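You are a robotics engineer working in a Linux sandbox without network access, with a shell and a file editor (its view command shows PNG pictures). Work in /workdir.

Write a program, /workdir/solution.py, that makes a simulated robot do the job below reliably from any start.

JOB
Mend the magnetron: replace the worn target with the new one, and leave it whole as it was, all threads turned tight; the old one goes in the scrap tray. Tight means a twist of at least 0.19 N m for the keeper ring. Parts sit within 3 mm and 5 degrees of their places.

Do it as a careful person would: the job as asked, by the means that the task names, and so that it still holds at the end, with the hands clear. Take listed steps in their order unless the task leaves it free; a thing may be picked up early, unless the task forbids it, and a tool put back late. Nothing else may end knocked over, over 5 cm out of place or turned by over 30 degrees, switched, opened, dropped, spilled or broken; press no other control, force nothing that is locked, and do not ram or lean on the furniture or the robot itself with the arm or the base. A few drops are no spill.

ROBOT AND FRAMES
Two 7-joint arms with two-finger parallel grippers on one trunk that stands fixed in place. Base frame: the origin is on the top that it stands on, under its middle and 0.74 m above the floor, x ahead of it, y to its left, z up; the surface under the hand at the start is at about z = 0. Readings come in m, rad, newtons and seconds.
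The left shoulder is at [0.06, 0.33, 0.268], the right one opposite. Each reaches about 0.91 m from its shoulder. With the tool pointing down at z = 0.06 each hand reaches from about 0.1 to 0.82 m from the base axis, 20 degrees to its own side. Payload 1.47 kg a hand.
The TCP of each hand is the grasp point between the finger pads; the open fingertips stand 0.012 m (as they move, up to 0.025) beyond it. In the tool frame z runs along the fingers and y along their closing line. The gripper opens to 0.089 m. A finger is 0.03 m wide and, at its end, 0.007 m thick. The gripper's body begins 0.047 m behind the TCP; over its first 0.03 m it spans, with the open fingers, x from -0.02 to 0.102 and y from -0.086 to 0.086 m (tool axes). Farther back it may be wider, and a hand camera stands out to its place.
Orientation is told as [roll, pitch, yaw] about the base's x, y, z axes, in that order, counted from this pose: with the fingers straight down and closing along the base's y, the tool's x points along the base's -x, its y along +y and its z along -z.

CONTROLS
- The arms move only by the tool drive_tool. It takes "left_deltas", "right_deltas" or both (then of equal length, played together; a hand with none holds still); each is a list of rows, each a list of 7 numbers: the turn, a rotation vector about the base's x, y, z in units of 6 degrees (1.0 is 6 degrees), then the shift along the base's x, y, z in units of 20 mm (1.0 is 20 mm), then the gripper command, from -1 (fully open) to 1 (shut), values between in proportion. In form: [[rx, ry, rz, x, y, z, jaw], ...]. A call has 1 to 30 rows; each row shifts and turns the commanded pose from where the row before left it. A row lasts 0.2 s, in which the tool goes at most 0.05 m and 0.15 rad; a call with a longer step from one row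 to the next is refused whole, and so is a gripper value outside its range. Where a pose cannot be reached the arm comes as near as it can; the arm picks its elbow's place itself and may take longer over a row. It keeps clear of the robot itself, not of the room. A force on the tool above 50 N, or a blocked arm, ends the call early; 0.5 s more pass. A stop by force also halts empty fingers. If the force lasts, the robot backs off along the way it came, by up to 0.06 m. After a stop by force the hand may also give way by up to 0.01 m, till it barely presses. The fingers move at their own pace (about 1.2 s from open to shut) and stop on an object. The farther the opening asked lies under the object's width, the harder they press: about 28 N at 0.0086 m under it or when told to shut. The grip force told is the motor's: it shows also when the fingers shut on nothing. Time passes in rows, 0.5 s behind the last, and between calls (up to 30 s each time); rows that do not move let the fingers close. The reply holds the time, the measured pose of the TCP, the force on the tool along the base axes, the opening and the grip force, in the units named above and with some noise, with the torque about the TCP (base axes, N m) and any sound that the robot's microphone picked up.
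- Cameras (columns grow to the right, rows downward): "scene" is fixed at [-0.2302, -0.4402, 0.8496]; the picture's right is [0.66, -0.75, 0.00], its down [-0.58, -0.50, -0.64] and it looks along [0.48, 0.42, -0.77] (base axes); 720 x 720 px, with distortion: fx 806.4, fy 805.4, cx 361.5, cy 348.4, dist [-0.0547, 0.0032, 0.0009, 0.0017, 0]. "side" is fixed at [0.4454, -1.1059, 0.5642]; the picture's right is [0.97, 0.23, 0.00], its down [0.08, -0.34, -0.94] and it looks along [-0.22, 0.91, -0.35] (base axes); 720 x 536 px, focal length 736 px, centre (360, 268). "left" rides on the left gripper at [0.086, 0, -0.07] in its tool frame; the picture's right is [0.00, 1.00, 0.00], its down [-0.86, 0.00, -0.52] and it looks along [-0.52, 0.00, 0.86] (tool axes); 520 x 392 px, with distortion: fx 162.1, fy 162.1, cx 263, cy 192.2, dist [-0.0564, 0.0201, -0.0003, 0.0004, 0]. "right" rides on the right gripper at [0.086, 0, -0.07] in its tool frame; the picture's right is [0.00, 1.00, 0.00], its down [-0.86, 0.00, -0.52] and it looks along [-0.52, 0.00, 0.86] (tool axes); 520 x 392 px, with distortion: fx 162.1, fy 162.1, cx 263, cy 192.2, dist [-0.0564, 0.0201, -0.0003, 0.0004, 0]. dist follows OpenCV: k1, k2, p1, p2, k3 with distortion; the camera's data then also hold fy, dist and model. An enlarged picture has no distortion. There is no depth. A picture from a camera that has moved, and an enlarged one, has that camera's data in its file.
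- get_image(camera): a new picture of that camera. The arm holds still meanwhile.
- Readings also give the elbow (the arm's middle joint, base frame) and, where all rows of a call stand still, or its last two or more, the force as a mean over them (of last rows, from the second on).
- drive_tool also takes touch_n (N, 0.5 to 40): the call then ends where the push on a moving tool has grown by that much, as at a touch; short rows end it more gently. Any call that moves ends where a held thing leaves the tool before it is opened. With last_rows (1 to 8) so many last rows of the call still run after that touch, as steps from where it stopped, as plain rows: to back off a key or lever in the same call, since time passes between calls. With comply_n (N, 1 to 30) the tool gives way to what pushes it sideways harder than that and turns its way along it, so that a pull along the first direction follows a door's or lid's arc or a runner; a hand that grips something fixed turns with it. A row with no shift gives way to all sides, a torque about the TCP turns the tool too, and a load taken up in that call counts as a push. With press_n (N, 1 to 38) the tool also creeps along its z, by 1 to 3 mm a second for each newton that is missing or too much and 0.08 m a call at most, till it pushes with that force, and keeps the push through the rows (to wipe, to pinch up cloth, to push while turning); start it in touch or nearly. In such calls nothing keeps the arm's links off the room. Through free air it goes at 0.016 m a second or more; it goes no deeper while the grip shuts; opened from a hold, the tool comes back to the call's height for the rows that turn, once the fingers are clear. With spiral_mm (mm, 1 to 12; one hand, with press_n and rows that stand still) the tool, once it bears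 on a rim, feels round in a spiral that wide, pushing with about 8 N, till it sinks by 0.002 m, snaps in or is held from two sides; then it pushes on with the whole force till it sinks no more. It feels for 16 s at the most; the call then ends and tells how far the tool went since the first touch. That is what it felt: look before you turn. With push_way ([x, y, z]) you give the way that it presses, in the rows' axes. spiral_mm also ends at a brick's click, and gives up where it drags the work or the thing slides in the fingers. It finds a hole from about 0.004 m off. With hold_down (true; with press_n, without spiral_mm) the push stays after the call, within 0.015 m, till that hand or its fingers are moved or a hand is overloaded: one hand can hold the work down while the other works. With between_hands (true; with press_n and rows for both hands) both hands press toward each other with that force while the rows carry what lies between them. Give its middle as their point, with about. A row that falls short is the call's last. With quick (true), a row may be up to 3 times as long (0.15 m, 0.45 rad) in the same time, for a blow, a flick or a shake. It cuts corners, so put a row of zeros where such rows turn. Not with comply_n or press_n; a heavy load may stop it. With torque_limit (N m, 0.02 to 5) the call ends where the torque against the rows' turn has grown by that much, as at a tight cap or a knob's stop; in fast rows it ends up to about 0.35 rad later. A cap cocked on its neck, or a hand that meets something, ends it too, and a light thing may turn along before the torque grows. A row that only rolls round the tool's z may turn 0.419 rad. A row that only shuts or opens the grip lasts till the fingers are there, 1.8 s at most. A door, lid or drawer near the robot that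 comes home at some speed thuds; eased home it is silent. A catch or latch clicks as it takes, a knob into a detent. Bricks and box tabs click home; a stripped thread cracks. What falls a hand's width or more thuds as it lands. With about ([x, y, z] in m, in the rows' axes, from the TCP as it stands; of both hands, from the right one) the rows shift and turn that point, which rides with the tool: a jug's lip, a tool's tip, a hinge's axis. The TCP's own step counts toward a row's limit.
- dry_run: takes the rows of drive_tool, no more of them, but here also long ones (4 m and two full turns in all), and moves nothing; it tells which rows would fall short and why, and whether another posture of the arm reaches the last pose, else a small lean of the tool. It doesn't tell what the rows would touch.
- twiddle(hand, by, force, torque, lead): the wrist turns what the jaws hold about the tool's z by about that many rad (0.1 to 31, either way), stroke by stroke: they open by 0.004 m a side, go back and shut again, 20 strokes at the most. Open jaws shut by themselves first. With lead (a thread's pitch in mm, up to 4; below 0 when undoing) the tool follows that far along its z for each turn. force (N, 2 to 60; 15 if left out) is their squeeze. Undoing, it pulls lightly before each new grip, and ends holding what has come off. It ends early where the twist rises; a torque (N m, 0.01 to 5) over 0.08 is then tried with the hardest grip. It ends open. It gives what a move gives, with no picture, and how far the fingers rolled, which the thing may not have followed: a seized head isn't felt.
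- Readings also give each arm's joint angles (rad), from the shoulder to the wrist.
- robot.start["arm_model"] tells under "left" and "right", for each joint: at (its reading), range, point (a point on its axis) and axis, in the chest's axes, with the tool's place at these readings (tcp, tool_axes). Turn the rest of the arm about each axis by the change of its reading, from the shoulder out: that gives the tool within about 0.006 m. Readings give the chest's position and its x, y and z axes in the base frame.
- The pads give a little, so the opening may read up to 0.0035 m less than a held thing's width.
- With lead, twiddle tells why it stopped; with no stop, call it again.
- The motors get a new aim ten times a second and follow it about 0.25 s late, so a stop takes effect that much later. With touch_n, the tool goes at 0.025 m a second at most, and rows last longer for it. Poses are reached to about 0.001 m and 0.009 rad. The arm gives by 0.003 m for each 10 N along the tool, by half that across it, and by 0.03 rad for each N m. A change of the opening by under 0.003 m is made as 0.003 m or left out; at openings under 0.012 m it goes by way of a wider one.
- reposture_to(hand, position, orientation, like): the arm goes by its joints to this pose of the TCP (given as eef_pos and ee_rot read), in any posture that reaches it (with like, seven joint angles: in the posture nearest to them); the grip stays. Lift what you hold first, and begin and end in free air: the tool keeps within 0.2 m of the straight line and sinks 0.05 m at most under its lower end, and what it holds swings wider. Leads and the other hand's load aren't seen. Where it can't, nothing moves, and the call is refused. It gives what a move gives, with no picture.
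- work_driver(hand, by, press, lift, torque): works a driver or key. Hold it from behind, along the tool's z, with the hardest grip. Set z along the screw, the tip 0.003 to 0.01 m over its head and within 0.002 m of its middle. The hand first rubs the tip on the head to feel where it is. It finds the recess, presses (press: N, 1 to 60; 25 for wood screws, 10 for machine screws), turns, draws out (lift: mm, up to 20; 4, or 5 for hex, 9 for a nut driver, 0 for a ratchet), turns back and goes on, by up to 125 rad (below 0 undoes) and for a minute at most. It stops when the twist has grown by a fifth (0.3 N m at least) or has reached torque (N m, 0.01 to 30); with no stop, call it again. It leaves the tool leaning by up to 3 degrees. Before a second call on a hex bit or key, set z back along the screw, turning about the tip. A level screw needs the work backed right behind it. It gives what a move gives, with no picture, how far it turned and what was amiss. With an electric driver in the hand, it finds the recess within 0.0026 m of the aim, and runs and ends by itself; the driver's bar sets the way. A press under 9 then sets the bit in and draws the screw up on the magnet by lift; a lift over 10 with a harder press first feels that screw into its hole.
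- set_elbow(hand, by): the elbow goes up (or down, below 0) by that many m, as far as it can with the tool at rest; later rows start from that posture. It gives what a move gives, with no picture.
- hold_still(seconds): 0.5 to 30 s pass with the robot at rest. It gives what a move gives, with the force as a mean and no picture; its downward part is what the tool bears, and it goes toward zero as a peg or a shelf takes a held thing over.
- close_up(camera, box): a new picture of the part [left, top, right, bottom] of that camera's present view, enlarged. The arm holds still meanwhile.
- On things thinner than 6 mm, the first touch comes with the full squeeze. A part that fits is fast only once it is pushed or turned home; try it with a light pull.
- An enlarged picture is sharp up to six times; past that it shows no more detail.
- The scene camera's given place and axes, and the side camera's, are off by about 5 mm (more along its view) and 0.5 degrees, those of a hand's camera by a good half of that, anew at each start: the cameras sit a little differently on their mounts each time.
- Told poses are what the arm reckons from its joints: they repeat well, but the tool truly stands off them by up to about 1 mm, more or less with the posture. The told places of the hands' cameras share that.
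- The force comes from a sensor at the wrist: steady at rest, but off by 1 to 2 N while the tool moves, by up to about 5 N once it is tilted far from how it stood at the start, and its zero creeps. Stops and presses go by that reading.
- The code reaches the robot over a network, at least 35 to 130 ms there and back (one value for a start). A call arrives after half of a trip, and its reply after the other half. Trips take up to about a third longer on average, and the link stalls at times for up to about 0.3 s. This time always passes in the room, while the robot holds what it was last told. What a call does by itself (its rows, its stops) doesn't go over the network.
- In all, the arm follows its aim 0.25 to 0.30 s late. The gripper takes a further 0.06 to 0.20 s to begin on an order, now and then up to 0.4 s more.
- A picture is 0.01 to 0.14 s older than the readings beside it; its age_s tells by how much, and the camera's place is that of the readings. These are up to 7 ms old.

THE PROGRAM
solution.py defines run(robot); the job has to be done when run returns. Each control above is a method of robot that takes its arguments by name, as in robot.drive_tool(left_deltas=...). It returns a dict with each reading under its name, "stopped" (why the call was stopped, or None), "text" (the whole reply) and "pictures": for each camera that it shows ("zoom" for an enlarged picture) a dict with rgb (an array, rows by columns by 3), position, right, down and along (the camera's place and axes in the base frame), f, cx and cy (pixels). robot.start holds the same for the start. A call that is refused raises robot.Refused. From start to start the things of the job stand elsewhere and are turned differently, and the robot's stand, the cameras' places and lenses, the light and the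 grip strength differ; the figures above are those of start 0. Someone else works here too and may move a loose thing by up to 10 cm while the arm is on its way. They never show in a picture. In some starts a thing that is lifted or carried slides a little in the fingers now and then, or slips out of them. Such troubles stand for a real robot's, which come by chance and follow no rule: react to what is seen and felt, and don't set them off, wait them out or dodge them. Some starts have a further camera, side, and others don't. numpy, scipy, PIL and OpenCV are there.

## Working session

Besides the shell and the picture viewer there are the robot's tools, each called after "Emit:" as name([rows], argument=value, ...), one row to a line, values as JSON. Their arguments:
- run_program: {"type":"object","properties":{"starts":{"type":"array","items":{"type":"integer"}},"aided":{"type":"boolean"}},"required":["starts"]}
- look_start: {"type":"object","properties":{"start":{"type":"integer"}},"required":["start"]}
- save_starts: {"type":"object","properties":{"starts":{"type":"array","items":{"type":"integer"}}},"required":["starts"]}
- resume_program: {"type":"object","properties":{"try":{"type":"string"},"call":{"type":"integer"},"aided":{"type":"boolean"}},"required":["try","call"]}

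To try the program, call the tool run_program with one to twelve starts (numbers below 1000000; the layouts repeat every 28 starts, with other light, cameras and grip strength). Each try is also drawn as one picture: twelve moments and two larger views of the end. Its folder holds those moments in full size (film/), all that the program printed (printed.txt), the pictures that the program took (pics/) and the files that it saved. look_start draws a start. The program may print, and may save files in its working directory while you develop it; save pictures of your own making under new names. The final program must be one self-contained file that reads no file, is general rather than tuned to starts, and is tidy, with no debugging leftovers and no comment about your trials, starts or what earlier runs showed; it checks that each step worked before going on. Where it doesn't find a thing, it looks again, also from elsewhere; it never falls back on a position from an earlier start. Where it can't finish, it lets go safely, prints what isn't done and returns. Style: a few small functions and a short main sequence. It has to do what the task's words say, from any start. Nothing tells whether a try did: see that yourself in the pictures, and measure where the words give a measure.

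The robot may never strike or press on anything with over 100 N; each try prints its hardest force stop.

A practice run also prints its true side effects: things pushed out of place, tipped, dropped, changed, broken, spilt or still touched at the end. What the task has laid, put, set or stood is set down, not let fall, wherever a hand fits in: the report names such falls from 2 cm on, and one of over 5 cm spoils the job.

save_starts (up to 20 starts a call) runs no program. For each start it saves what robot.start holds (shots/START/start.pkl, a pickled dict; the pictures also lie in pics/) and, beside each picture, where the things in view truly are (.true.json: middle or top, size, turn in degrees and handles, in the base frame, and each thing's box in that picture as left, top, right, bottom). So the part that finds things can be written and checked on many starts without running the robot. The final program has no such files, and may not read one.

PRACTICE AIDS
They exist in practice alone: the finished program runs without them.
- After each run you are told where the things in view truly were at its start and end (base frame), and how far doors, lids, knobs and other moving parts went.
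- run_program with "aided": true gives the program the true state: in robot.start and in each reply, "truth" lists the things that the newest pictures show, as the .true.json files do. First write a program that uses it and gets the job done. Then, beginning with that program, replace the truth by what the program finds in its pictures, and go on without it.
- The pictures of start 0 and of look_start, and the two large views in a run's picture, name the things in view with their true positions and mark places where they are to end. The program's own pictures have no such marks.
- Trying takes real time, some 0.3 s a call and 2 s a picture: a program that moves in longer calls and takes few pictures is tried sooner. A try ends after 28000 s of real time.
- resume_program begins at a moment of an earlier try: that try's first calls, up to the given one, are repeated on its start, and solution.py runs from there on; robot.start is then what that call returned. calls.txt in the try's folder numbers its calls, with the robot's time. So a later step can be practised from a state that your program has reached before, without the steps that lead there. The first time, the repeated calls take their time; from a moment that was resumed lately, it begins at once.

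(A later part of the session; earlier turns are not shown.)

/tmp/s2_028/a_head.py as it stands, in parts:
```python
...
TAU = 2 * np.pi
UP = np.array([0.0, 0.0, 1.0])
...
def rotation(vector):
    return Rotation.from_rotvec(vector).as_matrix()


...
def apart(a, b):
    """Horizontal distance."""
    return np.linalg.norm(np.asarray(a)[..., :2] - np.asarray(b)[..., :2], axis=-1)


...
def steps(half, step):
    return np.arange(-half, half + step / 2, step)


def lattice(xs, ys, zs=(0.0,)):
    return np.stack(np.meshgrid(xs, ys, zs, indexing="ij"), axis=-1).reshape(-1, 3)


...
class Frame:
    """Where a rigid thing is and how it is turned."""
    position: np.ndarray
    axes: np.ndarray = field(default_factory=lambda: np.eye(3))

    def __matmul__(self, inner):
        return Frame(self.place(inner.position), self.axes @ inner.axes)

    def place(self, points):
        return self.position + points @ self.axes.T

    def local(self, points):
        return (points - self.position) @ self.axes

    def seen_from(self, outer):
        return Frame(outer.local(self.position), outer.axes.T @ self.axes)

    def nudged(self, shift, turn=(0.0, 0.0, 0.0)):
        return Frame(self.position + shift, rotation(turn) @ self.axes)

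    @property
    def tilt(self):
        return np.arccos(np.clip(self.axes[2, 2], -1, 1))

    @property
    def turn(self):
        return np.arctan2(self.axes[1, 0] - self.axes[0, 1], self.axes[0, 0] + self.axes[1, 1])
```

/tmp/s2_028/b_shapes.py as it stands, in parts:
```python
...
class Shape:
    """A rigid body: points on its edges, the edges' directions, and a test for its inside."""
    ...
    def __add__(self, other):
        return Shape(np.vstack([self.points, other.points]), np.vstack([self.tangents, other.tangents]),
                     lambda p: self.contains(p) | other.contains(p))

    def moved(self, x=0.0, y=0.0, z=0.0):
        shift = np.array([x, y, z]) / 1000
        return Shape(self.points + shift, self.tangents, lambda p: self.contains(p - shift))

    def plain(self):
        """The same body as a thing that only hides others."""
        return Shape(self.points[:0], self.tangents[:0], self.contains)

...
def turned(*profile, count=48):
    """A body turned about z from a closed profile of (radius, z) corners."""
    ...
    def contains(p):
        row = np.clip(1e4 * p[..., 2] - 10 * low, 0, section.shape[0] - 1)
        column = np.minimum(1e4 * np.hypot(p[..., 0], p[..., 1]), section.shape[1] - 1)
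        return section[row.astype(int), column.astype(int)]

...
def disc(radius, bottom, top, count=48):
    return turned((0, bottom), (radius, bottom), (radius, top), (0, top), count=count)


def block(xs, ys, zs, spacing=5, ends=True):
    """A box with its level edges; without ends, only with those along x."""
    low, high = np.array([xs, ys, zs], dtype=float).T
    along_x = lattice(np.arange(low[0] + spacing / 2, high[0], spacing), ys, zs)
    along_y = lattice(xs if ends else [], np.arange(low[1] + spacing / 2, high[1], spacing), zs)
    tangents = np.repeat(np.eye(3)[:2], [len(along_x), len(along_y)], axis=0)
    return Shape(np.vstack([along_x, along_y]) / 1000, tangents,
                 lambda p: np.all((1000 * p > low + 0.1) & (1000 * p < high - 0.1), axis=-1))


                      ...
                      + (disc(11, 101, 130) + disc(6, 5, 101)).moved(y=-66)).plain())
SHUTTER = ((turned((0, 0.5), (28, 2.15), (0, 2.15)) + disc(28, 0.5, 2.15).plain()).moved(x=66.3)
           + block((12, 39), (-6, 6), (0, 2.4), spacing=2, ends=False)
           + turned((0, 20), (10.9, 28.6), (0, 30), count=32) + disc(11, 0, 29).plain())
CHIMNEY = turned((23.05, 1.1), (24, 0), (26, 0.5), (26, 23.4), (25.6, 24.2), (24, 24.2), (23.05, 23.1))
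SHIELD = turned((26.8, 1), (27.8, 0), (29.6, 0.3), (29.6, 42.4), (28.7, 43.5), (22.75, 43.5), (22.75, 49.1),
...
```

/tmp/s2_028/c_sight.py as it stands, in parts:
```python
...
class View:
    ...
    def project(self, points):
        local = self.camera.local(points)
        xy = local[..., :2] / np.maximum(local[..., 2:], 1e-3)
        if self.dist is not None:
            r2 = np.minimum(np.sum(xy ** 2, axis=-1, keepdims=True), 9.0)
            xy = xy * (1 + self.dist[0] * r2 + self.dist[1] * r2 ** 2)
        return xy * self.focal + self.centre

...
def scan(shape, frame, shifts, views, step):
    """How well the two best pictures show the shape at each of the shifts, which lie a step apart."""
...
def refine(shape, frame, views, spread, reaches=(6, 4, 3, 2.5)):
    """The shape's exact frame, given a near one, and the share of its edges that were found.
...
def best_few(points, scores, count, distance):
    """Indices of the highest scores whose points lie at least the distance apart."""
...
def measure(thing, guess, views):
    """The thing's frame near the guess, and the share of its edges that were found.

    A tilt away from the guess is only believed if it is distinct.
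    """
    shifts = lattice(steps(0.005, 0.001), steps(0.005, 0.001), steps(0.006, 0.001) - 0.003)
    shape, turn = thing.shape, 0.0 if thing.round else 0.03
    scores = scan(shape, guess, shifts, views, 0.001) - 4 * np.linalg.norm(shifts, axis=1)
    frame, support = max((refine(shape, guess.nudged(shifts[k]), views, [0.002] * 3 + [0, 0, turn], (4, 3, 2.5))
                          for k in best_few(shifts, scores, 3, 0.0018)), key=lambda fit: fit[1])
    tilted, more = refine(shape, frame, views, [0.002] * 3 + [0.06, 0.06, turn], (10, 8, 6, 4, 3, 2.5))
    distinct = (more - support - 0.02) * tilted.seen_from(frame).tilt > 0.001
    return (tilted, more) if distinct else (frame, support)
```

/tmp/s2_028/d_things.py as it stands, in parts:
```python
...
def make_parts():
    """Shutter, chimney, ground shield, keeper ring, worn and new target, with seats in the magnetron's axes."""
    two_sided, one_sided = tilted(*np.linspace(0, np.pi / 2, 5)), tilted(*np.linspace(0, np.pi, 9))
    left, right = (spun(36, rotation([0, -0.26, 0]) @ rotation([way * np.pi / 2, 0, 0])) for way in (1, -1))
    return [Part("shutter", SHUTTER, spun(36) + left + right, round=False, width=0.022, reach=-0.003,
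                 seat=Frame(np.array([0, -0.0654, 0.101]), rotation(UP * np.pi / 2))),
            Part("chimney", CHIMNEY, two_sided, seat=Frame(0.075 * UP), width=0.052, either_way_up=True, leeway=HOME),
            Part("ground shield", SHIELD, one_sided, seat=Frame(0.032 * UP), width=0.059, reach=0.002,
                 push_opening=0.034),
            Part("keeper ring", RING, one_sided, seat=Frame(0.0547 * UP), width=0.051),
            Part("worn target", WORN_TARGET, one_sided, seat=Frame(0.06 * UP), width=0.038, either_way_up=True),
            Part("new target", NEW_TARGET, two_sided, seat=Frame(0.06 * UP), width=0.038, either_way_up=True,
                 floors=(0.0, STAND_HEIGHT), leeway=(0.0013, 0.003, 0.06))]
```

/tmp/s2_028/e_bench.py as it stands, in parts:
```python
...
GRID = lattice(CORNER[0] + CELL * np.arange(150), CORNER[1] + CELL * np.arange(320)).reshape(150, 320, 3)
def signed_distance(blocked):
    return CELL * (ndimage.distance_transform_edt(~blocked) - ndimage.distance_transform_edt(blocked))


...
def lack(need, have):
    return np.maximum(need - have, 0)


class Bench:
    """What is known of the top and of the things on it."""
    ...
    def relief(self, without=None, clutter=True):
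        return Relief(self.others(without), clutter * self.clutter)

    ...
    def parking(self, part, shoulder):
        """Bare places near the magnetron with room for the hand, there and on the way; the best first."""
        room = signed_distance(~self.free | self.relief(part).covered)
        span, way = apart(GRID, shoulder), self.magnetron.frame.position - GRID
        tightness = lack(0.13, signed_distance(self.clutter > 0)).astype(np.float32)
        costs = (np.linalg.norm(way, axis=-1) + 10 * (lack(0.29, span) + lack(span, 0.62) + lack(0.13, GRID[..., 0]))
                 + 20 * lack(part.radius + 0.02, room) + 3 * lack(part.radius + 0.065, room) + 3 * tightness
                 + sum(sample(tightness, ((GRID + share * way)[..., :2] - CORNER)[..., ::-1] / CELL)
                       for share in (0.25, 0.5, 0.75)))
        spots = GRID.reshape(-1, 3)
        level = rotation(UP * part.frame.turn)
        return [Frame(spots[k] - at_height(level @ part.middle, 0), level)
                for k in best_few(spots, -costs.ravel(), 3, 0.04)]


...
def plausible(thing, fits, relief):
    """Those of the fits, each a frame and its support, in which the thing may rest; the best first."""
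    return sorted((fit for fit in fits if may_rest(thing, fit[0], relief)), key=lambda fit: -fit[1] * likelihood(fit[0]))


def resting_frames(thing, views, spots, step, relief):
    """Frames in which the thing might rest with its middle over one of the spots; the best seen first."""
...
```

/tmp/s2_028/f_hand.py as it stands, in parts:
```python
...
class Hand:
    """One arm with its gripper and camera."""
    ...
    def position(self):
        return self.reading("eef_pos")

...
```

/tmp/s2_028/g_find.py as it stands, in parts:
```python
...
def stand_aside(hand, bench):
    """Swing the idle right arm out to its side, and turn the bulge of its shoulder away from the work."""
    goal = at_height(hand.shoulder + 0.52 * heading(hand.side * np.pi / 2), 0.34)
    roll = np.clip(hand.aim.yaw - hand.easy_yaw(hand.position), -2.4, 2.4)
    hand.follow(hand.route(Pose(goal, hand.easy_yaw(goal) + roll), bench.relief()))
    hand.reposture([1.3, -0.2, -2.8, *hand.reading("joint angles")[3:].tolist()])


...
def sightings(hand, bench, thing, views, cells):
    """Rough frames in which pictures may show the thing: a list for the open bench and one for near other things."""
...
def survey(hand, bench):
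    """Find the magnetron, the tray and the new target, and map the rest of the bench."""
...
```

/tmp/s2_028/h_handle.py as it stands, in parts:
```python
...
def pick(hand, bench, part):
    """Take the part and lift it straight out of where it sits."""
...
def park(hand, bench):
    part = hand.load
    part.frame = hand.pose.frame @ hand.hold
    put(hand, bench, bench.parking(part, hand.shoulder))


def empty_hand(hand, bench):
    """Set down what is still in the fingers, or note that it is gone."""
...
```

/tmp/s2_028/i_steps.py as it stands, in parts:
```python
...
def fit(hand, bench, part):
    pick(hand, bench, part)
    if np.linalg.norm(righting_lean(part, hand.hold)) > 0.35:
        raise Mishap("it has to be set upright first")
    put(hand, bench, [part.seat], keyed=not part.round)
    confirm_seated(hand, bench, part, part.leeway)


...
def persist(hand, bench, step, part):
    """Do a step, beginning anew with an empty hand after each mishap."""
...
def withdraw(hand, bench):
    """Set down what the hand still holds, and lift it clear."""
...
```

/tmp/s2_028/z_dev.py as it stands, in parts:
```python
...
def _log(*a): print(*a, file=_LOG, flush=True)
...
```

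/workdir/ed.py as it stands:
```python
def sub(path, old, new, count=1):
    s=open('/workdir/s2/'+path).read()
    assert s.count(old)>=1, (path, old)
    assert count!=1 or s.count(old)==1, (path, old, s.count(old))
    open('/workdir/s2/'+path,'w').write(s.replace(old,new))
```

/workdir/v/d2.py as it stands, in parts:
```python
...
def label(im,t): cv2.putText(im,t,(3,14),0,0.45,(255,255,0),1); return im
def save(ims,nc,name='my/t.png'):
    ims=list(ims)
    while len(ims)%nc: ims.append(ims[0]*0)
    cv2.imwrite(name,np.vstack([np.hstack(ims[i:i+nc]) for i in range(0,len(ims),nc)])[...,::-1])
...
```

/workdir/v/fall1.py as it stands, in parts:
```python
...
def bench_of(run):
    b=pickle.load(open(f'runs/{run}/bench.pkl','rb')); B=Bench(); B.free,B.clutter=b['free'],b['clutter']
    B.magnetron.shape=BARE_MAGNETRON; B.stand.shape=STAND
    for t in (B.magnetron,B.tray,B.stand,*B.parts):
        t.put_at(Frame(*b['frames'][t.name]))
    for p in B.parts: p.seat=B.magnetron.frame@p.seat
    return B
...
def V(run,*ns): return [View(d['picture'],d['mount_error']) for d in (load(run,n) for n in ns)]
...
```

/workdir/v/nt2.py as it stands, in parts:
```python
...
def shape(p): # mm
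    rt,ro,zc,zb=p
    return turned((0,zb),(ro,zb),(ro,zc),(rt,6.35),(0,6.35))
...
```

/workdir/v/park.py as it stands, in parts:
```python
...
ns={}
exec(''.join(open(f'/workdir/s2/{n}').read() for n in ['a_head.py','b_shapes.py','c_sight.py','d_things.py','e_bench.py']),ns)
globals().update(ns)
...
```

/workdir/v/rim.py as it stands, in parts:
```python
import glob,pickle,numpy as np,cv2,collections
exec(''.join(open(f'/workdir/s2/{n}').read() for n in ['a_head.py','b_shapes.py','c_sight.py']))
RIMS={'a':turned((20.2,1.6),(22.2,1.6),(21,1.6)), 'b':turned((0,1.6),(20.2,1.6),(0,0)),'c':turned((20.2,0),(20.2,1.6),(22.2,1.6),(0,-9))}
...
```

View /workdir/my/t.png

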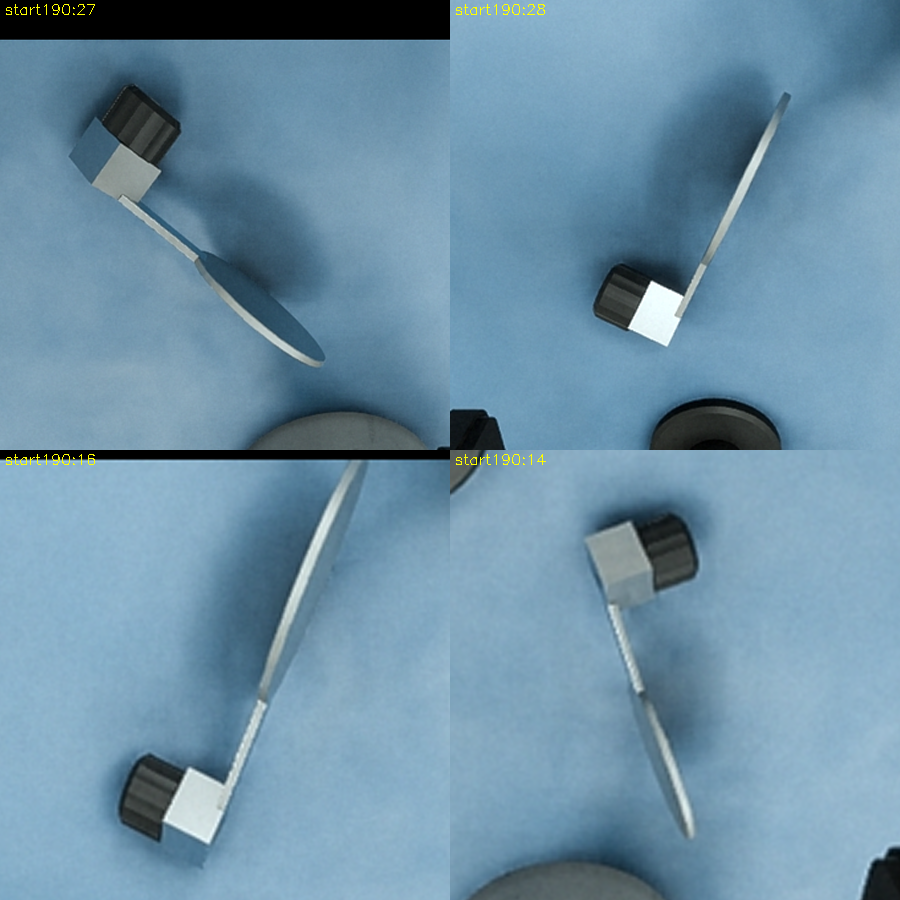

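```bash
cd /workdir; cat > v/shut.py <<'E'
from fall1 import *
import re
def shots(run):
    L=open(f'runs/{run}/log.txt').read().split('\n'); out=[]
    for i,l in enumerate(L):
        m=re.match(r'measure shutter: \[(.*?)\] tilt (\S+) turn (\S+) s=(\S+)',l)
        if m and ' pic ' in L[i-1]: out.append((int(L[i-1].split()[-1]),Frame(np.array([float(v) for v in m[1].split()])/1000,rotation(UP*np.radians(float(m[3])))),float(m[4]),float(m[2])))
    return out
if __name__=='__main__':
    ims=[]
    for run in ['028_start193','028_start199']:
        S=shots(run); print([(n,s,round(f.position[2],3)) for n,f,s,t in S])
        for n,f,s,t in [S[0],S[3],S[-1]]:
            v=V(run,n)[0]; p=f.place(np.array([0.005,0,0.012])); c=v.project(p); r=0.028*v.focal[0]/np.linalg.norm(p-v.camera.position); k=400/(2*r)
            M=np.array([[k,0,200-k*c[0]],[0,k,200-k*c[1]]]); im=cv2.warpAffine(v.rgb.astype(np.uint8),M,(400,400),flags=cv2.INTER_CUBIC)
            ims.append(label(im,f'{run} {n} eye {np.round(1000*f.local(v.camera.position))}'))
    save(ims,3)
E
python v/shut.py
```

```text
[(12, 0.82, np.float64(0.101)), (13, 0.74, np.float64(0.124)), (14, 0.81, np.float64(0.033)), (15, 0.85, np.float64(-0.001)), (60, 0.87, np.float64(-0.001)), (61, 0.83, np.float64(0.033)), (62, 0.72, np.float64(0.125)), (64, 0.72, np.float64(0.102)), (66, 0.72, np.float64(0.101))]
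[(12, 0.82, np.float64(0.101)), (13, 0.71, np.float64(0.125)), (14, 0.78, np.float64(0.033)), (15, 0.87, np.float64(-0.0)), (60, 0.85, np.float64(-0.0)), (61, 0.79, np.float64(0.033)), (62, 0.71, np.float64(0.124)), (64, 0.74, np.float64(0.103)), (66, 0.73, np.float64(0.101))]
```

View /workdir/my/t.png

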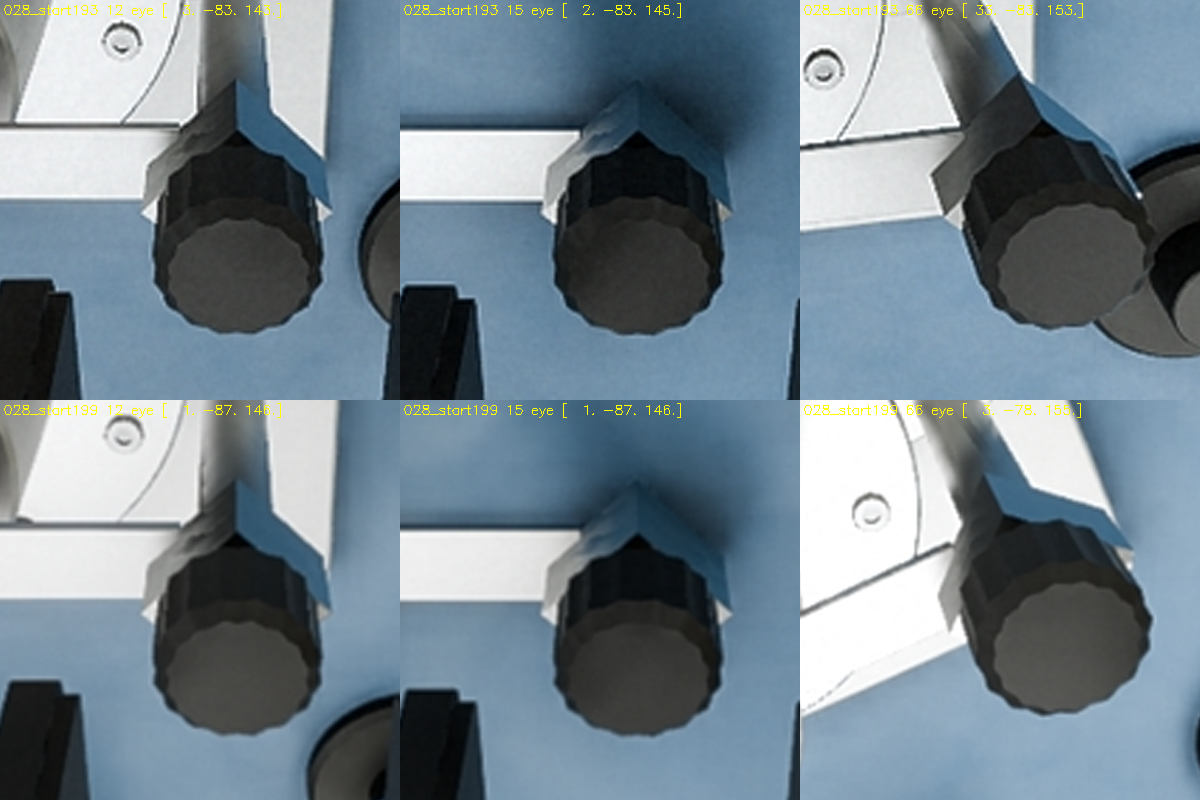

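```bash
cd /workdir; python - <<'E'
from ed import sub
sub('b_shapes.py','''                     lambda p: self.contains(p) | other.contains(p))

    def moved(self, x=0.0, y=0.0, z=0.0):
        shift = np.array([x, y, z]) / 1000
        return Shape(self.points + shift, self.tangents, lambda p: self.contains(p - shift))
''','''                     lambda p: self.contains(p) | other.contains(p), self.wall)

    def moved(self, x=0.0, y=0.0, z=0.0, turn=0.0):
        frame = Frame(np.array([x, y, z]) / 1000, rotation(UP * turn))
        return Shape(frame.place(self.points), self.tangents @ frame.axes.T, lambda p: self.contains(frame.local(p)))
''')
sub('b_shapes.py','''def block(xs, ys, zs, spacing=5, ends=True):
    """A box with its level edges; without ends, only with those along x."""
    low, high = np.array([xs, ys, zs], dtype=float).T
    along_x = lattice(np.arange(low[0] + spacing / 2, high[0], spacing), ys, zs)
    along_y = lattice(xs if ends else [], np.arange(low[1] + spacing / 2, high[1], spacing), zs)
    tangents = np.repeat(np.eye(3)[:2], [len(along_x), len(along_y)], axis=0)
    return Shape(np.vstack([along_x, along_y]) / 1000, tangents,
''','''def block(*spans, spacing=5, along=(0, 1)):
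    """A box over these spans of x, y and z, with the edges that run along the given axes."""
    low, high = np.array(spans, dtype=float).T
    edges = [lattice(*spans[:k], np.arange(low[k] + spacing / 2, high[k], spacing), *spans[k + 1:]) for k in along]
    return Shape(np.vstack(edges) / 1000, np.repeat(np.eye(3)[list(along)], list(map(len, edges)), axis=0),
''')
sub('b_shapes.py','''SHUTTER = ((turned((0, 0.5), (28, 2.15), (0, 2.15)) + disc(28, 0.5, 2.15).plain()).moved(x=66.3)
           + block((12, 39), (-6, 6), (0, 2.4), spacing=2, ends=False)
           + turned((0, 20), (10.9, 28.6), (0, 30), count=32) + disc(11, 0, 29).plain())
''','''SHUTTER = (turned((0, 15), (10.9, 15), (10.9, 28), (9, 30), (0, 30), count=24)
           + block((-9.2, 9.2), (-9.2, 9.2), (0, 15), spacing=3, along=(0, 1, 2)).moved(turn=TAU / 8)
           + block((9, 39), (-6, 6), (0, 2.4), spacing=2, along=[0]) + disc(28, 0, 2.15).moved(x=66.3))
''')
E
cat > v/shut2.py <<'E'
from shut import *
def overlay(v,f,shape,half=0.06,size=450,p=None):
    p=f.place(np.array([0.035,0,0.012]) if p is None else p); c=v.project(p); r=half*v.focal[0]/np.linalg.norm(p-v.camera.position); k=size/(2*r)
    M=np.array([[k,0,size/2-k*c[0]],[0,k,size/2-k*c[1]]]); im=cv2.warpAffine(v.rgb.astype(np.uint8),M,(size,size),flags=cv2.INTER_CUBIC)
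    for q in v.project(f.place(shape.edges(f,v.camera.position)[0]))@M[:,:2].T+M[:,2]: cv2.circle(im,(int(round(q[0])),int(round(q[1]))),1,(255,0,0),-1)
    return im
if __name__=='__main__':
    B=bench_of('028_start190'); sh=B.parts[0]; views=V('028_start190',27,28); ims=[]
    best=None
    for way in (1,-1):
      for turn in np.radians([-150,-140,-130]):
        axes=rotation(UP*turn)@rotation([0,-0.24,0])@rotation([way*(np.pi/2+0.14),0,0])
        g=Frame(np.array([.1793,.0196,.013]),axes); f,s=measure(sh,g,views); f,s=measure(sh,f,views); print(way,fm(f),round(s,2))
        if best is None or s>best[1]: best=f,s
    f=best[0]; print(np.round(f.axes,3), np.round(1000*f.place(sh.shape.points)[:,2].min(),1))
    ims=[overlay(v,f,sh.shape,size=600) for v in views]
    for run,k in (('028_start193',0),('028_start199',3)):
        n,g,s0,t=shots(run)[k]; v=V(run,n); f,s=measure(sh,g,v); print(s0,round(s,2),fm(g),fm(f)); ims.append(overlay(v[0],f,sh.shape,size=600))
    save(ims,2)
E
python v/shut2.py
```

```text
1 [180.9  16.6  11.8] ax [-0.52  0.84 -0.14] 0.15
1 [176.5  22.8   8.2] ax [-0.66  0.74 -0.14] 0.12
1 [177.1  24.    8.7] ax [-0.78  0.61 -0.14] 0.14
-1 [179.   21.6  14.1] ax [ 0.44 -0.89 -0.14] 0.81
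-1 [177.6  21.6  15.4] ax [ 0.48 -0.84 -0.25] 0.4
-1 [177.7  20.3  14.7] ax [ 0.74 -0.66 -0.14] 0.23
[[-0.864 -0.245  0.439]
 [-0.461  0.034 -0.887]
 [ 0.202 -0.969 -0.142]] -0.7
0.82 0.82 [260.1  65.  101. ] ax [0. 0. 1.] [260.1  65.  101.2] ax [0. 0. 1.]
0.87 0.74 [ 220.8 -272.3   -0.3] ax [0. 0. 1.] [ 220.6 -272.4   -0.2] ax [0. 0. 1.]
```

View /workdir/my/t.png

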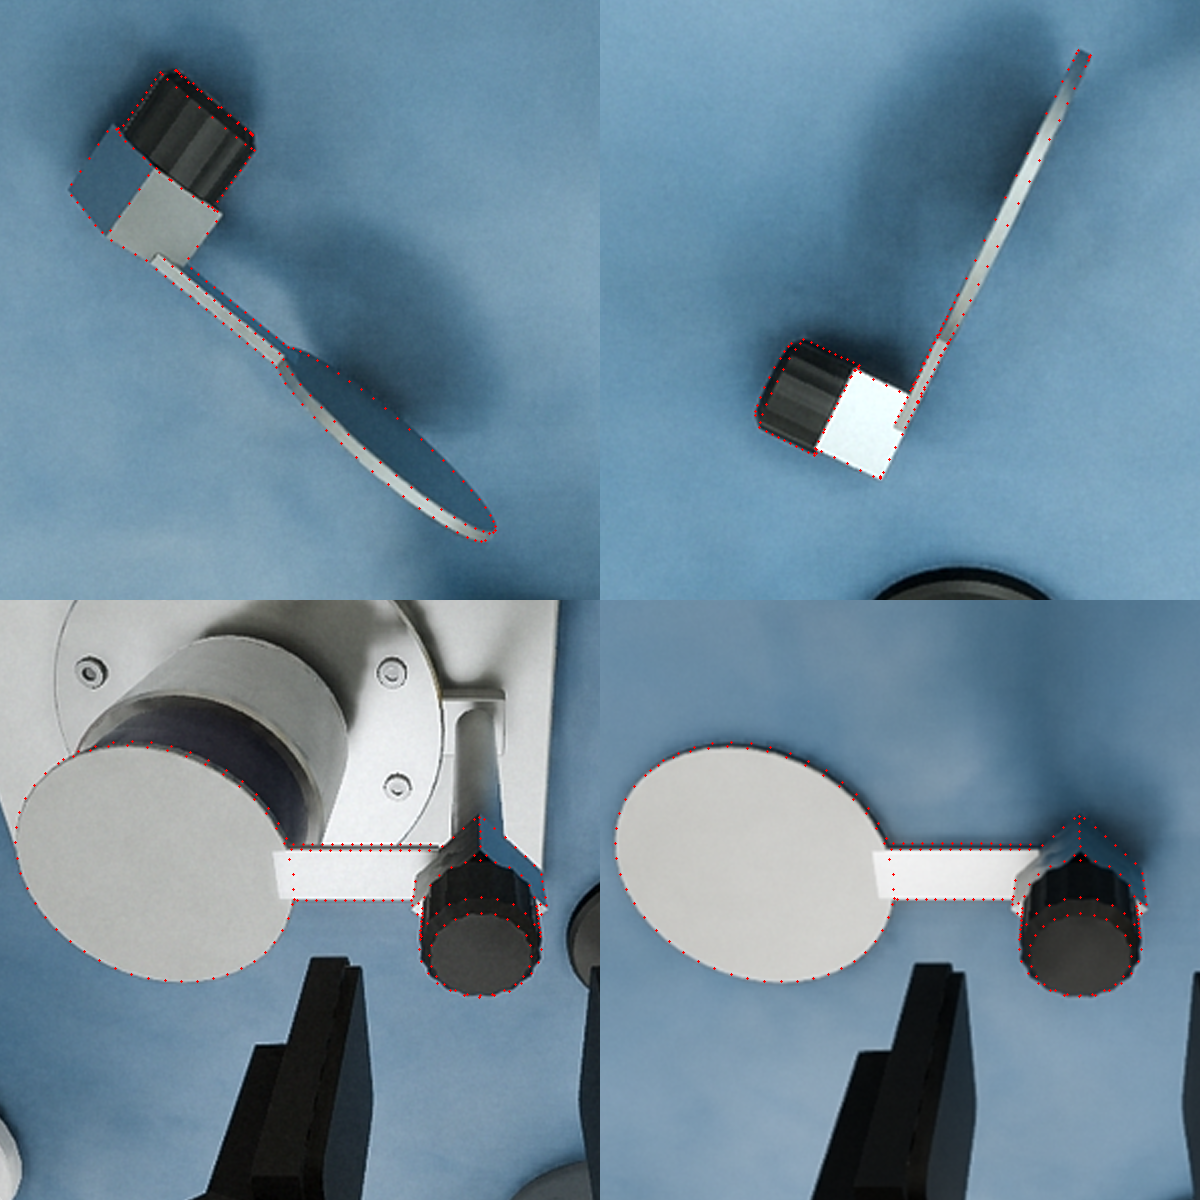

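```bash
cd /workdir; cat > v/shut3.py <<'E'
from shut import *
hub=block((-9.2, 9.2), (-9.2, 9.2), (0, 15), spacing=3, along=(0, 1, 2)).moved(turn=TAU / 8)
hub4=block((-9.2, 9.2), (-9.2, 9.2), (0, 15), spacing=4, along=(0, 1, 2)).moved(turn=TAU / 8)
arm=block((9, 39), (-6, 6), (0, 2.4), spacing=2, along=[0])
blade1=(turned((0, 0.5), (28, 2.15), (0, 2.15)) + disc(28, 0.5, 2.15).plain()).moved(x=66.3)
blade2=disc(28,0.3,2.15).moved(x=66.3)
knob=turned((0, 15), (10.9, 15), (10.9, 28), (9, 30), (0, 30), count=24)
knob2=turned((0, 15), (10.9, 15), (10.9, 28.5), (0, 30), count=24)
M=dict(old=blade1+block((12, 39), (-6, 6), (0, 2.4), spacing=2, along=[0])+turned((0, 20), (10.9, 28.6), (0, 30), count=32) + disc(11, 0, 29).plain(),
 a=knob+hub+arm+blade2, b=knob2+hub+arm+blade2, c=knob2+hub+arm+blade1, d=knob2+hub4+arm+blade1, e=knob2+hub4+arm+blade2)
def go(run):
    B=bench_of(run); sh=B.parts[0]; out=[]
    for n,g,s0,t in shots(run):
        if s0<0.5 or t>3: continue
        v=V(run,n); row=[g.position[2]]
        for k,m in M.items():
            sh.shape=m; f,s=measure(sh,g,v); row.append(s); row.append(1000*np.linalg.norm(f.position-g.position))
        out.append(row)
    return out
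if __name__=='__main__':
    from multiprocessing import Pool
    runs=sorted(os.path.basename(r) for p in ('027','028') for r in glob.glob(f'runs/{p}_start*') if r[-3:] not in('135','190'))[::2]
    with Pool(2) as p: R=np.array(sum(p.map(go,runs),[]))
    print(list(M))
    for name,sel in (('bench',R[:,0]<0.005),('lifted',(R[:,0]>0.02)&(R[:,0]<0.05)),('seat',abs(R[:,0]-0.102)<0.004),('over',R[:,0]>0.11)):
        print(name,sel.sum(),'mean',np.round(R[sel,1::2].mean(0),2),'min',np.round(R[sel,1::2].min(0),2),'maxoff',np.round(R[sel,2::2].max(0),1))
    B=bench_of('028_start190'); sh=B.parts[0]
    axes=np.array([[-0.864,-0.245,0.439],[-0.461,0.034,-0.887],[0.202,-0.969,-0.142]]); axes=Rotation.from_matrix(axes).as_matrix()
    for ns in ((27,28),(74,),(14,15,16)):
        row=[]
        for k,m in M.items():
            sh.shape=m; f,s=measure(sh,Frame(np.array([.179,.0216,.0141]),axes),V('028_start190',*ns)); row.append(round(s,2))
        print(ns,row)
E
time python v/shut3.py
```

```text
['old', 'a', 'b', 'c', 'd', 'e']
bench 26 mean [0.84 0.76 0.75 0.8  0.8  0.75] min [0.77 0.66 0.64 0.68 0.71 0.66] maxoff [1.2 1.  1.1 1.1 1.1 1. ]
lifted 22 mean [0.81 0.71 0.7  0.73 0.73 0.7 ] min [0.77 0.63 0.63 0.66 0.66 0.63] maxoff [1.  1.5 1.  1.1 1.  1. ]
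seat 33 mean [0.75 0.72 0.72 0.77 0.76 0.71] min [0.65 0.61 0.61 0.68 0.68 0.61] maxoff [5.8 4.  5.9 2.1 2.3 6.1]
over 22 mean [0.75 0.7  0.69 0.7  0.7  0.69] min [0.59 0.64 0.62 0.59 0.6  0.62] maxoff [0.6 2.1 2.1 2.4 2.5 2.3]
(27, 28) [np.float64(0.77), np.float64(0.76), np.float64(0.76), np.float64(0.81), np.float64(0.78), np.float64(0.74)]
(74,) [np.float64(0.89), np.float64(0.78), np.float64(0.76), np.float64(0.78), np.float64(0.77), np.float64(0.76)]
(14, 15, 16) [np.float64(0.56), np.float64(0.74), np.float64(0.74), np.float64(0.78), np.float64(0.76), np.float64(0.71)]
real	0m41.210s
user	1m12.814s
sys	0m1.588s
```

```bash
cd /workdir; python - <<'E'
from ed import sub
sub('b_shapes.py','''SHUTTER = (turned((0, 15), (10.9, 15), (10.9, 28), (9, 30), (0, 30), count=24)
           + block((-9.2, 9.2), (-9.2, 9.2), (0, 15), spacing=3, along=(0, 1, 2)).moved(turn=TAU / 8)
           + block((9, 39), (-6, 6), (0, 2.4), spacing=2, along=[0]) + disc(28, 0, 2.15).moved(x=66.3))
''','''SHUTTER = (turned((0, 15), (10.9, 15), (10.9, 28.5), (0, 30), count=24)
           + block((-9.2, 9.2), (-9.2, 9.2), (0, 15), spacing=3, along=(0, 1, 2)).moved(turn=TAU / 8)
           + block((9, 39), (-6, 6), (0, 2.4), spacing=2, along=[0])
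           + (turned((0, 0.5), (28, 2.15), (0, 2.15)) + disc(28, 0.5, 2.15).plain()).moved(x=66.3))
''')
sub('a_head.py','''    @property
    def tilt(self):''','''    def swung(self, angle, pivot):
        """Turned about the vertical through one of its own points."""
        turned = self.nudged(0, angle * UP)
        return turned.nudged(self.place(pivot) - turned.place(pivot))

    @property
    def tilt(self):''')
sub('c_sight.py','''    shape, turn = thing.shape, 0.0 if thing.round else 0.03
    scores = scan(shape, guess, shifts, views, 0.001) - 4 * np.linalg.norm(shifts, axis=1)
    frame, support = max((refine(shape, guess.nudged(shifts[k]), views, [0.002] * 3 + [0, 0, turn], (4, 3, 2.5))
                          for k in best_few(shifts, scores, 3, 0.0018)), key=lambda fit: fit[1])
''','''    shape, turn = thing.shape, 0.0 if thing.round else 0.03
    guesses = [guess.swung(angle, thing.middle) for angle in ([0.0] if thing.round else steps(3 * turn, turn))]
    guess, scores = max(((frame, scan(shape, frame, shifts, views, 0.001) - 4 * np.linalg.norm(shifts, axis=1))
                         for frame in guesses), key=lambda trial: trial[1].max())
    spread = [0.002] * 3 + list(turn * abs(guess.axes[2]))
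    frame, support = max((refine(shape, guess.nudged(shifts[k]), views, spread, (4, 3, 2.5))
                          for k in best_few(shifts, scores, 3, 0.0018)), key=lambda fit: fit[1])
''')
sub('d_things.py','rotation([0, -0.26, 0]) @ rotation([way * np.pi / 2, 0, 0])','rotation([0, -0.2, 0]) @ rotation([way * 1.71, 0, 0])')
sub('e_bench.py','''        tightness = lack(0.13, signed_distance(self.clutter > 0)).astype(np.float32)
''','''        tightness = np.float32(lack(0.13, signed_distance(self.clutter > 0)) + lack(part.radius + 0.02, room))
''')
sub('e_bench.py','20 * lack(part.radius + 0.02, room)','17 * lack(part.radius + 0.02, room)')
E
cat > v/shut4.py <<'E'
from shut import *
class H: shoulder=np.array([0.06,0.33,0])
run='028_start190'; B=bench_of(run); sh=B.parts[0]; sh.lost=True
point=np.array([0.2117,0.05,0.01]); views=V(run,14,15,16); relief=B.relief(sh,clutter=False); t0=time.time()
spread = [0.003] * 3 + [0.15] * 2 + [0.1]
fits = [refine(sh.shape, frame, views, spread, (8, 6, 4, 3)) for frames in sightings(H, B, sh, views, apart(GRID, point) < 0.16) for frame in frames[:100]]
for f,s in plausible(sh,fits,relief)[:5]: print(fm(f),round(s,2))
print(time.time()-t0); t0=time.time()
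views=V(run,27,28); spots=np.array([0.14,-0.005,0]) + lattice(steps(0.015, 0.0025), steps(0.015, 0.0025))
fits=[measure(sh,f,views) for f in resting_frames(sh,views,spots,0.0025,relief)[:8]]
for f,s in fits: print(fm(f),round(s,2))
print(time.time()-t0)
E
python v/shut4.py; grep -n -E "slipped|-> examine" runs/028_start{135,192,197}/log.txt | grep -v "^.*tray" | cut -c1-120 | grep -A4 -E "!! (put|pick|check_hold).*slipped"
```

```text
[178.8  20.7  13. ] ax [ 0.44 -0.89 -0.14] 0.78
[180.3  21.3  13. ] ax [ 0.38 -0.92 -0.13] 0.52
[176.7  18.9  13.8] ax [ 0.55 -0.82 -0.18] 0.38
[196.3  -6.3   9.9] ax [-0.36  0.93 -0.11] 0.34
[161.4  10.8  16.4] ax [ 0.36 -0.92 -0.14] 0.34
30.45983099937439
[179.   21.7  13.9] ax [ 0.44 -0.89 -0.14] 0.82
[179.4  21.4  13.2] ax [ 0.43 -0.9  -0.1 ] 0.69
[194.   -4.4   8.9] ax [-0.45  0.89  0.12] 0.33
[177.6  21.8  15.8] ax [ 0.48 -0.84 -0.25] 0.42
[186.6   5.7  15.8] ax [-0.39  0.91 -0.13] 0.23
[194.1  -7.1   8.5] ax [-0.28  0.95 -0.13] 0.24
[159.4  12.   16.2] ax [ 0.44 -0.88 -0.14] 0.29
[193.   -2.   -2.9] ax [0. 0. 1.] 0.23
5.012527942657471
runs/028_start135/log.txt:671:!! pick Mishap it slipped out of the fingers
runs/028_start135/log.txt:672:!! fit Mishap it slipped out of the fingers
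runs/028_start135/log.txt:673:!! press_on Mishap it slipped out of the fingers
runs/028_start135/log.txt:716:-> examine [216.8 -256.1 -0.6] tilt 0.3 turn 106.7 s=0.90 mount [-0.7  0.1 -8.9  2.9  3.7 
runs/028_start192/log.txt:62:-> examine [216.2 179.8 -0.3] tilt 1.4 turn 0.5 s=0.74 mount [ 2.8 -2.3 -0.8  5.2 -7.  -3.1
--
runs/028_start192/log.txt:301:!! pick Mishap it slipped out of the fingers
runs/028_start192/log.txt:302:!! take_off Mishap it slipped out of the fingers
runs/028_start192/log.txt:303:!! unscrew Mishap it slipped out of the fingers
runs/028_start192/log.txt:342:-> examine [209.7 -20.5 56.6] tilt 1.2 turn 0.0 s=0.71 mount [ 2.8 -2.3 -0.8  5.2 -7.  -3.
runs/028_start192/log.txt:412:-> examine [216.5 179.7 -0.4] tilt 1.4 turn 0.5 s=0.71 mount [ 2.8 -2.3 -0.8  5.2 -7.  -3.
--
runs/028_start197/log.txt:157:!! pick Mishap it slipped out of the fingers
runs/028_start197/log.txt:158:!! take_off Mishap it slipped out of the fingers
runs/028_start197/log.txt:198:-> examine [209.9 -20.6 122.4] tilt 180.0 turn 0.0 s=0.29 mount [ 1.2 -1.2 -1.5  0.9  4.2 
runs/028_start197/log.txt:218:-> examine [210.1 -20.7 32.6] tilt 0.0 turn 0.0 s=0.83 mount [ 1.2 -1.2 -1.5  0.9  4.2 -1.
runs/028_start197/log.txt:400:-> examine [214.5 180.0 -1.9] tilt 0.0 turn -0.0 s=0.68 mount [ 1.2 -1.2 -1.5  0.9  4.2 -1
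```

```bash
cd /workdir; cat exp_drop.py; ls
```

```text
_follow = Hand.follow
def _dropping(self, way):
    if 'rng' not in _S: _S['rng'] = np.random.default_rng(int(self.robot.start['pictures']['left']['rgb'][::7, ::7].sum())); _S['drops'] = 0; _S['rng2'] = np.random.default_rng(int(self.robot.start['pictures']['left']['rgb'][::5, ::7].sum()))
    rng = _S['rng']
    poses = [pose for a, b in zip([self.aim] + way, way) for pose in a.line_to(b, 0.031, 0.145)]
    if self.load and _S['drops'] < 3 and 4 < len(poses) <= 30 and rng.random() < 0.3:
        _S['drops'] += 1; k = int(rng.integers(0, len(poses) - 3))
        rows = self.rows(poses[:k + 3])
        for row in rows['left_deltas'][k:]: row[6] = float(1 - 2 * (self.load.width + 0.008) / FULL_OPENING)
        _log('!! INJECT', self.load.name, k, len(poses)); print('injected drop:', self.load.name)
        if _S['rng2'].random() < 0.3: self.load.misses = 2; _log('!! FORCED SHOVE')
        self.reply = self.robot.drive_tool(**rows); self.aim = self.pose
        raise Mishap("it slipped out of the fingers")
    return _follow(self, way)
Hand.follow = _dropping
__pycache__
build.sh
build2.sh
dv.py
ed.py
exp.py
exp_drop.py
exp_lean.py
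ik.py
last.sh
lay.py
lib.py
mont.py
my
pics
rmap.py
runs
s2
shots
show.py
solution.py
src
start0
summ.py
t_mask.py
tile.py
v
```

```bash
cd /workdir; python - <<'E'
from ed import sub
sub('d_things.py','round=False, width=0.022,','round=False, width=0.0245,')
E
cat > exp_side.py <<'E'

_S['phase'] = 0
_righting = righting_lean
def righting_lean(part, hold):
    return _righting(part, hold) + (np.array([0, 1.65, 0]) if _S['phase'] == 0 else 0)
def _only(robot):
    hand, bench = Hand(robot, "left"), Bench()
    shutter = bench.parts[0]
    stand_aside(Hand(robot, "right"), bench); survey(hand, bench)
    for _ in range(5):
        try:
            empty_hand(hand, bench); pick(hand, bench, shutter); park(hand, bench); break
        except Mishap as e: print('setup', e)
    _S['phase'] = 1; shutter.lost = True; _log('!! PHASE 1')
    try: persist(hand, bench, press_on, shutter); print('shutter back')
    except Failure as e: print('FAILED', e)
    withdraw(hand, bench)
_run = _only
E
sh build2.sh dev exp_side.py
```

```text
1533 solution.py
```

Emit:
run_program(starts=[190,193,194,196,156,130], aided=true)

```text
start 190: the program ran to its end; ended at 346 s after 178 calls; force stops 0; side effects: none; picture: runs/029_start190/film.png
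truly, at the start (base frame, m): new target middle [0.219, 0.087, 0.029], turned -83.0 degrees; chimney middle [0.26, 0.23, 0.087], turned -90.0 degrees; ground shield middle [0.26, 0.23, 0.057], turned -90.0 degrees; shutter middle [0.26, 0.205, 0.116], turned -90.0 degrees; head scrap top [0.265, 0.43, 0.004], turned -90.0 degrees; leaflet middle [0.512, 0.023, 0.133], turned -70.0 degrees; target stand middle [0.219, 0.087, 0.013], turned -83.0 degrees; scrap tray middle [0.265, 0.43, 0.013], turned -90.0 degrees
truly, at the end (base frame, m): new target middle [0.221, 0.044, 0.008], turned -100.0 degrees; chimney middle [0.26, 0.23, 0.087], turned -90.0 degrees; ground shield middle [0.26, 0.23, 0.057], turned -90.0 degrees; shutter middle [0.26, 0.205, 0.116], turned -90.0 degrees; head scrap top [0.265, 0.43, 0.004], turned -90.0 degrees; target stand middle [0.218, 0.082, 0.013], turned -83.0 degrees; scrap tray middle [0.265, 0.43, 0.013], turned -90.0 degrees; leaflet middle [0.512, 0.023, 0.133], turned -70.0 degrees
setup it slipped out of the fingers
shutter: it has to be set upright first
shutter back

start 193: the program ran to its end; ended at 707 s after 286 calls; force stops 0; side effects: none; picture: runs/029_start193/film.png
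truly, at the start (base frame, m): new target middle [0.173, -0.001, 0.029], turned -100.0 degrees; chimney middle [0.26, 0.13, 0.087], turned -90.0 degrees; ground shield middle [0.26, 0.13, 0.057], turned -90.0 degrees; shutter middle [0.26, 0.105, 0.116], turned -90.0 degrees; head scrap top [0.265, 0.33, 0.004], turned -90.0 degrees; leaflet middle [0.5, -0.004, 0.133], turned -71.0 degrees; scrap tray middle [0.265, 0.33, 0.013], turned -90.0 degrees; target stand middle [0.173, -0.001, 0.013], turned -100.0 degrees
truly, at the end (base frame, m): new target middle [0.173, -0.001, 0.029], turned -100.0 degrees; chimney middle [0.26, 0.13, 0.087], turned -90.0 degrees; keeper ring middle [0.26, 0.13, 0.062], turned -90.0 degrees; ground shield middle [0.26, 0.13, 0.057], turned -90.0 degrees; shutter middle [0.232, -0.15, 0.005], turned 118.0 degrees; worn target middle [0.26, 0.13, 0.063], turned -90.0 degrees; head scrap top [0.265, 0.33, 0.004], turned -90.0 degrees; scrap tray middle [0.265, 0.33, 0.013], turned -90.0 degrees; target stand middle [0.173, -0.001, 0.013], turned -100.0 degrees; leaflet middle [0.5, -0.004, 0.133], turned -71.0 degrees
FAILED the shutter was not found

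start 194: the program ran to its end; ended at 273 s after 151 calls; force stops 0; side effects: none; picture: runs/029_start194/film.png
truly, at the start (base frame, m): new target middle [0.093, -0.137, 0.029], turned -69.0 degrees; chimney middle [0.21, 0.03, 0.087], turned -90.0 degrees; ground shield middle [0.21, 0.03, 0.057], turned -90.0 degrees; shutter middle [0.21, 0.005, 0.116], turned -90.0 degrees; head scrap top [0.215, 0.23, 0.004], turned -90.0 degrees; leaflet middle [0.528, 0.028, 0.133], turned -93.0 degrees; scrap tray middle [0.215, 0.23, 0.013], turned -90.0 degrees; glove box middle [0.515, 0.45, 0.035], turned -86.0 degrees
truly, at the end (base frame, m): new target middle [0.093, -0.137, 0.029], turned -69.0 degrees; chimney middle [0.21, 0.03, 0.087], turned -90.0 degrees; ground shield middle [0.21, 0.03, 0.057], turned -90.0 degrees; shutter middle [0.21, 0.005, 0.116], turned -90.0 degrees; head scrap top [0.215, 0.23, 0.004], turned -90.0 degrees; target stand middle [0.093, -0.137, 0.013], turned -69.0 degrees; scrap tray middle [0.215, 0.23, 0.013], turned -90.0 degrees; leaflet middle [0.528, 0.028, 0.133], turned -93.0 degrees
shutter: it has to be set upright first
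shutter back

start 196: the program ran to its end; ended at 669 s after 284 calls; force stops 0; side effects: none; picture: runs/029_start196/film.png
truly, at the start (base frame, m): new target middle [0.067, -0.162, 0.029], turned -67.0 degrees; chimney middle [0.21, -0.02, 0.087], turned -90.0 degrees; ground shield middle [0.21, -0.02, 0.057], turned -90.0 degrees; shutter middle [0.21, -0.045, 0.116], turned -90.0 degrees; head scrap top [0.215, 0.18, 0.004], turned -90.0 degrees; leaflet middle [0.502, -0.114, 0.133], turned -93.0 degrees; scrap tray middle [0.215, 0.18, 0.013], turned -90.0 degrees; glove box middle [0.515, 0.4, 0.035], turned -86.0 degrees
truly, at the end (base frame, m): new target middle [0.067, -0.162, 0.029], turned -67.0 degrees; chimney middle [0.21, -0.02, 0.087], turned -90.0 degrees; keeper ring middle [0.21, -0.02, 0.062], turned -90.0 degrees; ground shield middle [0.21, -0.02, 0.057], turned -90.0 degrees; shutter middle [0.252, -0.226, 0.005], turned 112.0 degrees; worn target middle [0.21, -0.02, 0.063], turned -90.0 degrees; head scrap top [0.215, 0.18, 0.004], turned -90.0 degrees; scrap tray middle [0.215, 0.18, 0.013], turned -90.0 degrees; target stand middle [0.067, -0.162, 0.013], turned -67.0 degrees; leaflet middle [0.502, -0.114, 0.133], turned -93.0 degrees
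FAILED the shutter was not found

start 156: the program ran to its end; ended at 459 s after 231 calls; force stops 0; side effects: none; picture: runs/029_start156/film.png
truly, at the start (base frame, m): new target middle [0.206, -0.378, 0.029], turned -82.0 degrees; chimney middle [0.16, -0.17, 0.087], turned -90.0 degrees; ground shield middle [0.16, -0.17, 0.057], turned -90.0 degrees; shutter middle [0.16, -0.195, 0.116], turned -90.0 degrees; head scrap top [0.165, 0.03, 0.004], turned -90.0 degrees; leaflet middle [0.355, -0.364, 0.133], turned -90.0 degrees; wash bottle middle [0.467, -0.736, 0.115], turned 60.0 degrees; target stand middle [0.206, -0.378, 0.013], turned -82.0 degrees; scrap tray middle [0.165, 0.03, 0.013], turned -90.0 degrees
truly, at the end (base frame, m): new target middle [0.206, -0.378, 0.029], turned -82.0 degrees; chimney middle [0.16, -0.17, 0.087], turned -90.0 degrees; ground shield middle [0.16, -0.17, 0.057], turned -90.0 degrees; shutter middle [0.16, -0.195, 0.116], turned -90.0 degrees; head scrap top [0.162, 0.03, 0.004], turned -91.0 degrees; scrap tray middle [0.162, 0.03, 0.013], turned -91.0 degrees; leaflet middle [0.355, -0.364, 0.133], turned -90.0 degrees; target stand middle [0.206, -0.378, 0.013], turned -82.0 degrees
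shutter: the fingers did not get round it
shutter: the fingers did not get round it
shutter: the fingers did not get round it
shutter: the fingers did not get round it
shutter: it has to be set upright first
shutter back

start 130: the program ran to its end; ended at 269 s after 147 calls; force stops 0; side effects: none; picture: runs/029_start130/film.png
truly, at the start (base frame, m): new target middle [0.312, -0.235, 0.029], turned -73.0 degrees; chimney middle [0.21, -0.12, 0.087], turned -90.0 degrees; ground shield middle [0.21, -0.12, 0.057], turned -90.0 degrees; shutter middle [0.21, -0.145, 0.116], turned -90.0 degrees; head scrap top [0.215, 0.08, 0.004], turned -90.0 degrees; leaflet middle [0.519, -0.087, 0.133], turned -86.0 degrees; target stand middle [0.312, -0.235, 0.013], turned -73.0 degrees; scrap tray middle [0.215, 0.08, 0.013], turned -90.0 degrees
truly, at the end (base frame, m): new target middle [0.312, -0.235, 0.029], turned -73.0 degrees; chimney middle [0.21, -0.12, 0.087], turned -90.0 degrees; ground shield middle [0.21, -0.12, 0.057], turned -90.0 degrees; shutter middle [0.21, -0.145, 0.116], turned -90.0 degrees; head scrap top [0.215, 0.08, 0.004], turned -90.0 degrees; target stand middle [0.312, -0.235, 0.013], turned -73.0 degrees; scrap tray middle [0.215, 0.08, 0.013], turned -90.0 degrees; leaflet middle [0.519, -0.087, 0.133], turned -86.0 degrees
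shutter: it has to be set upright first
shutter back
```

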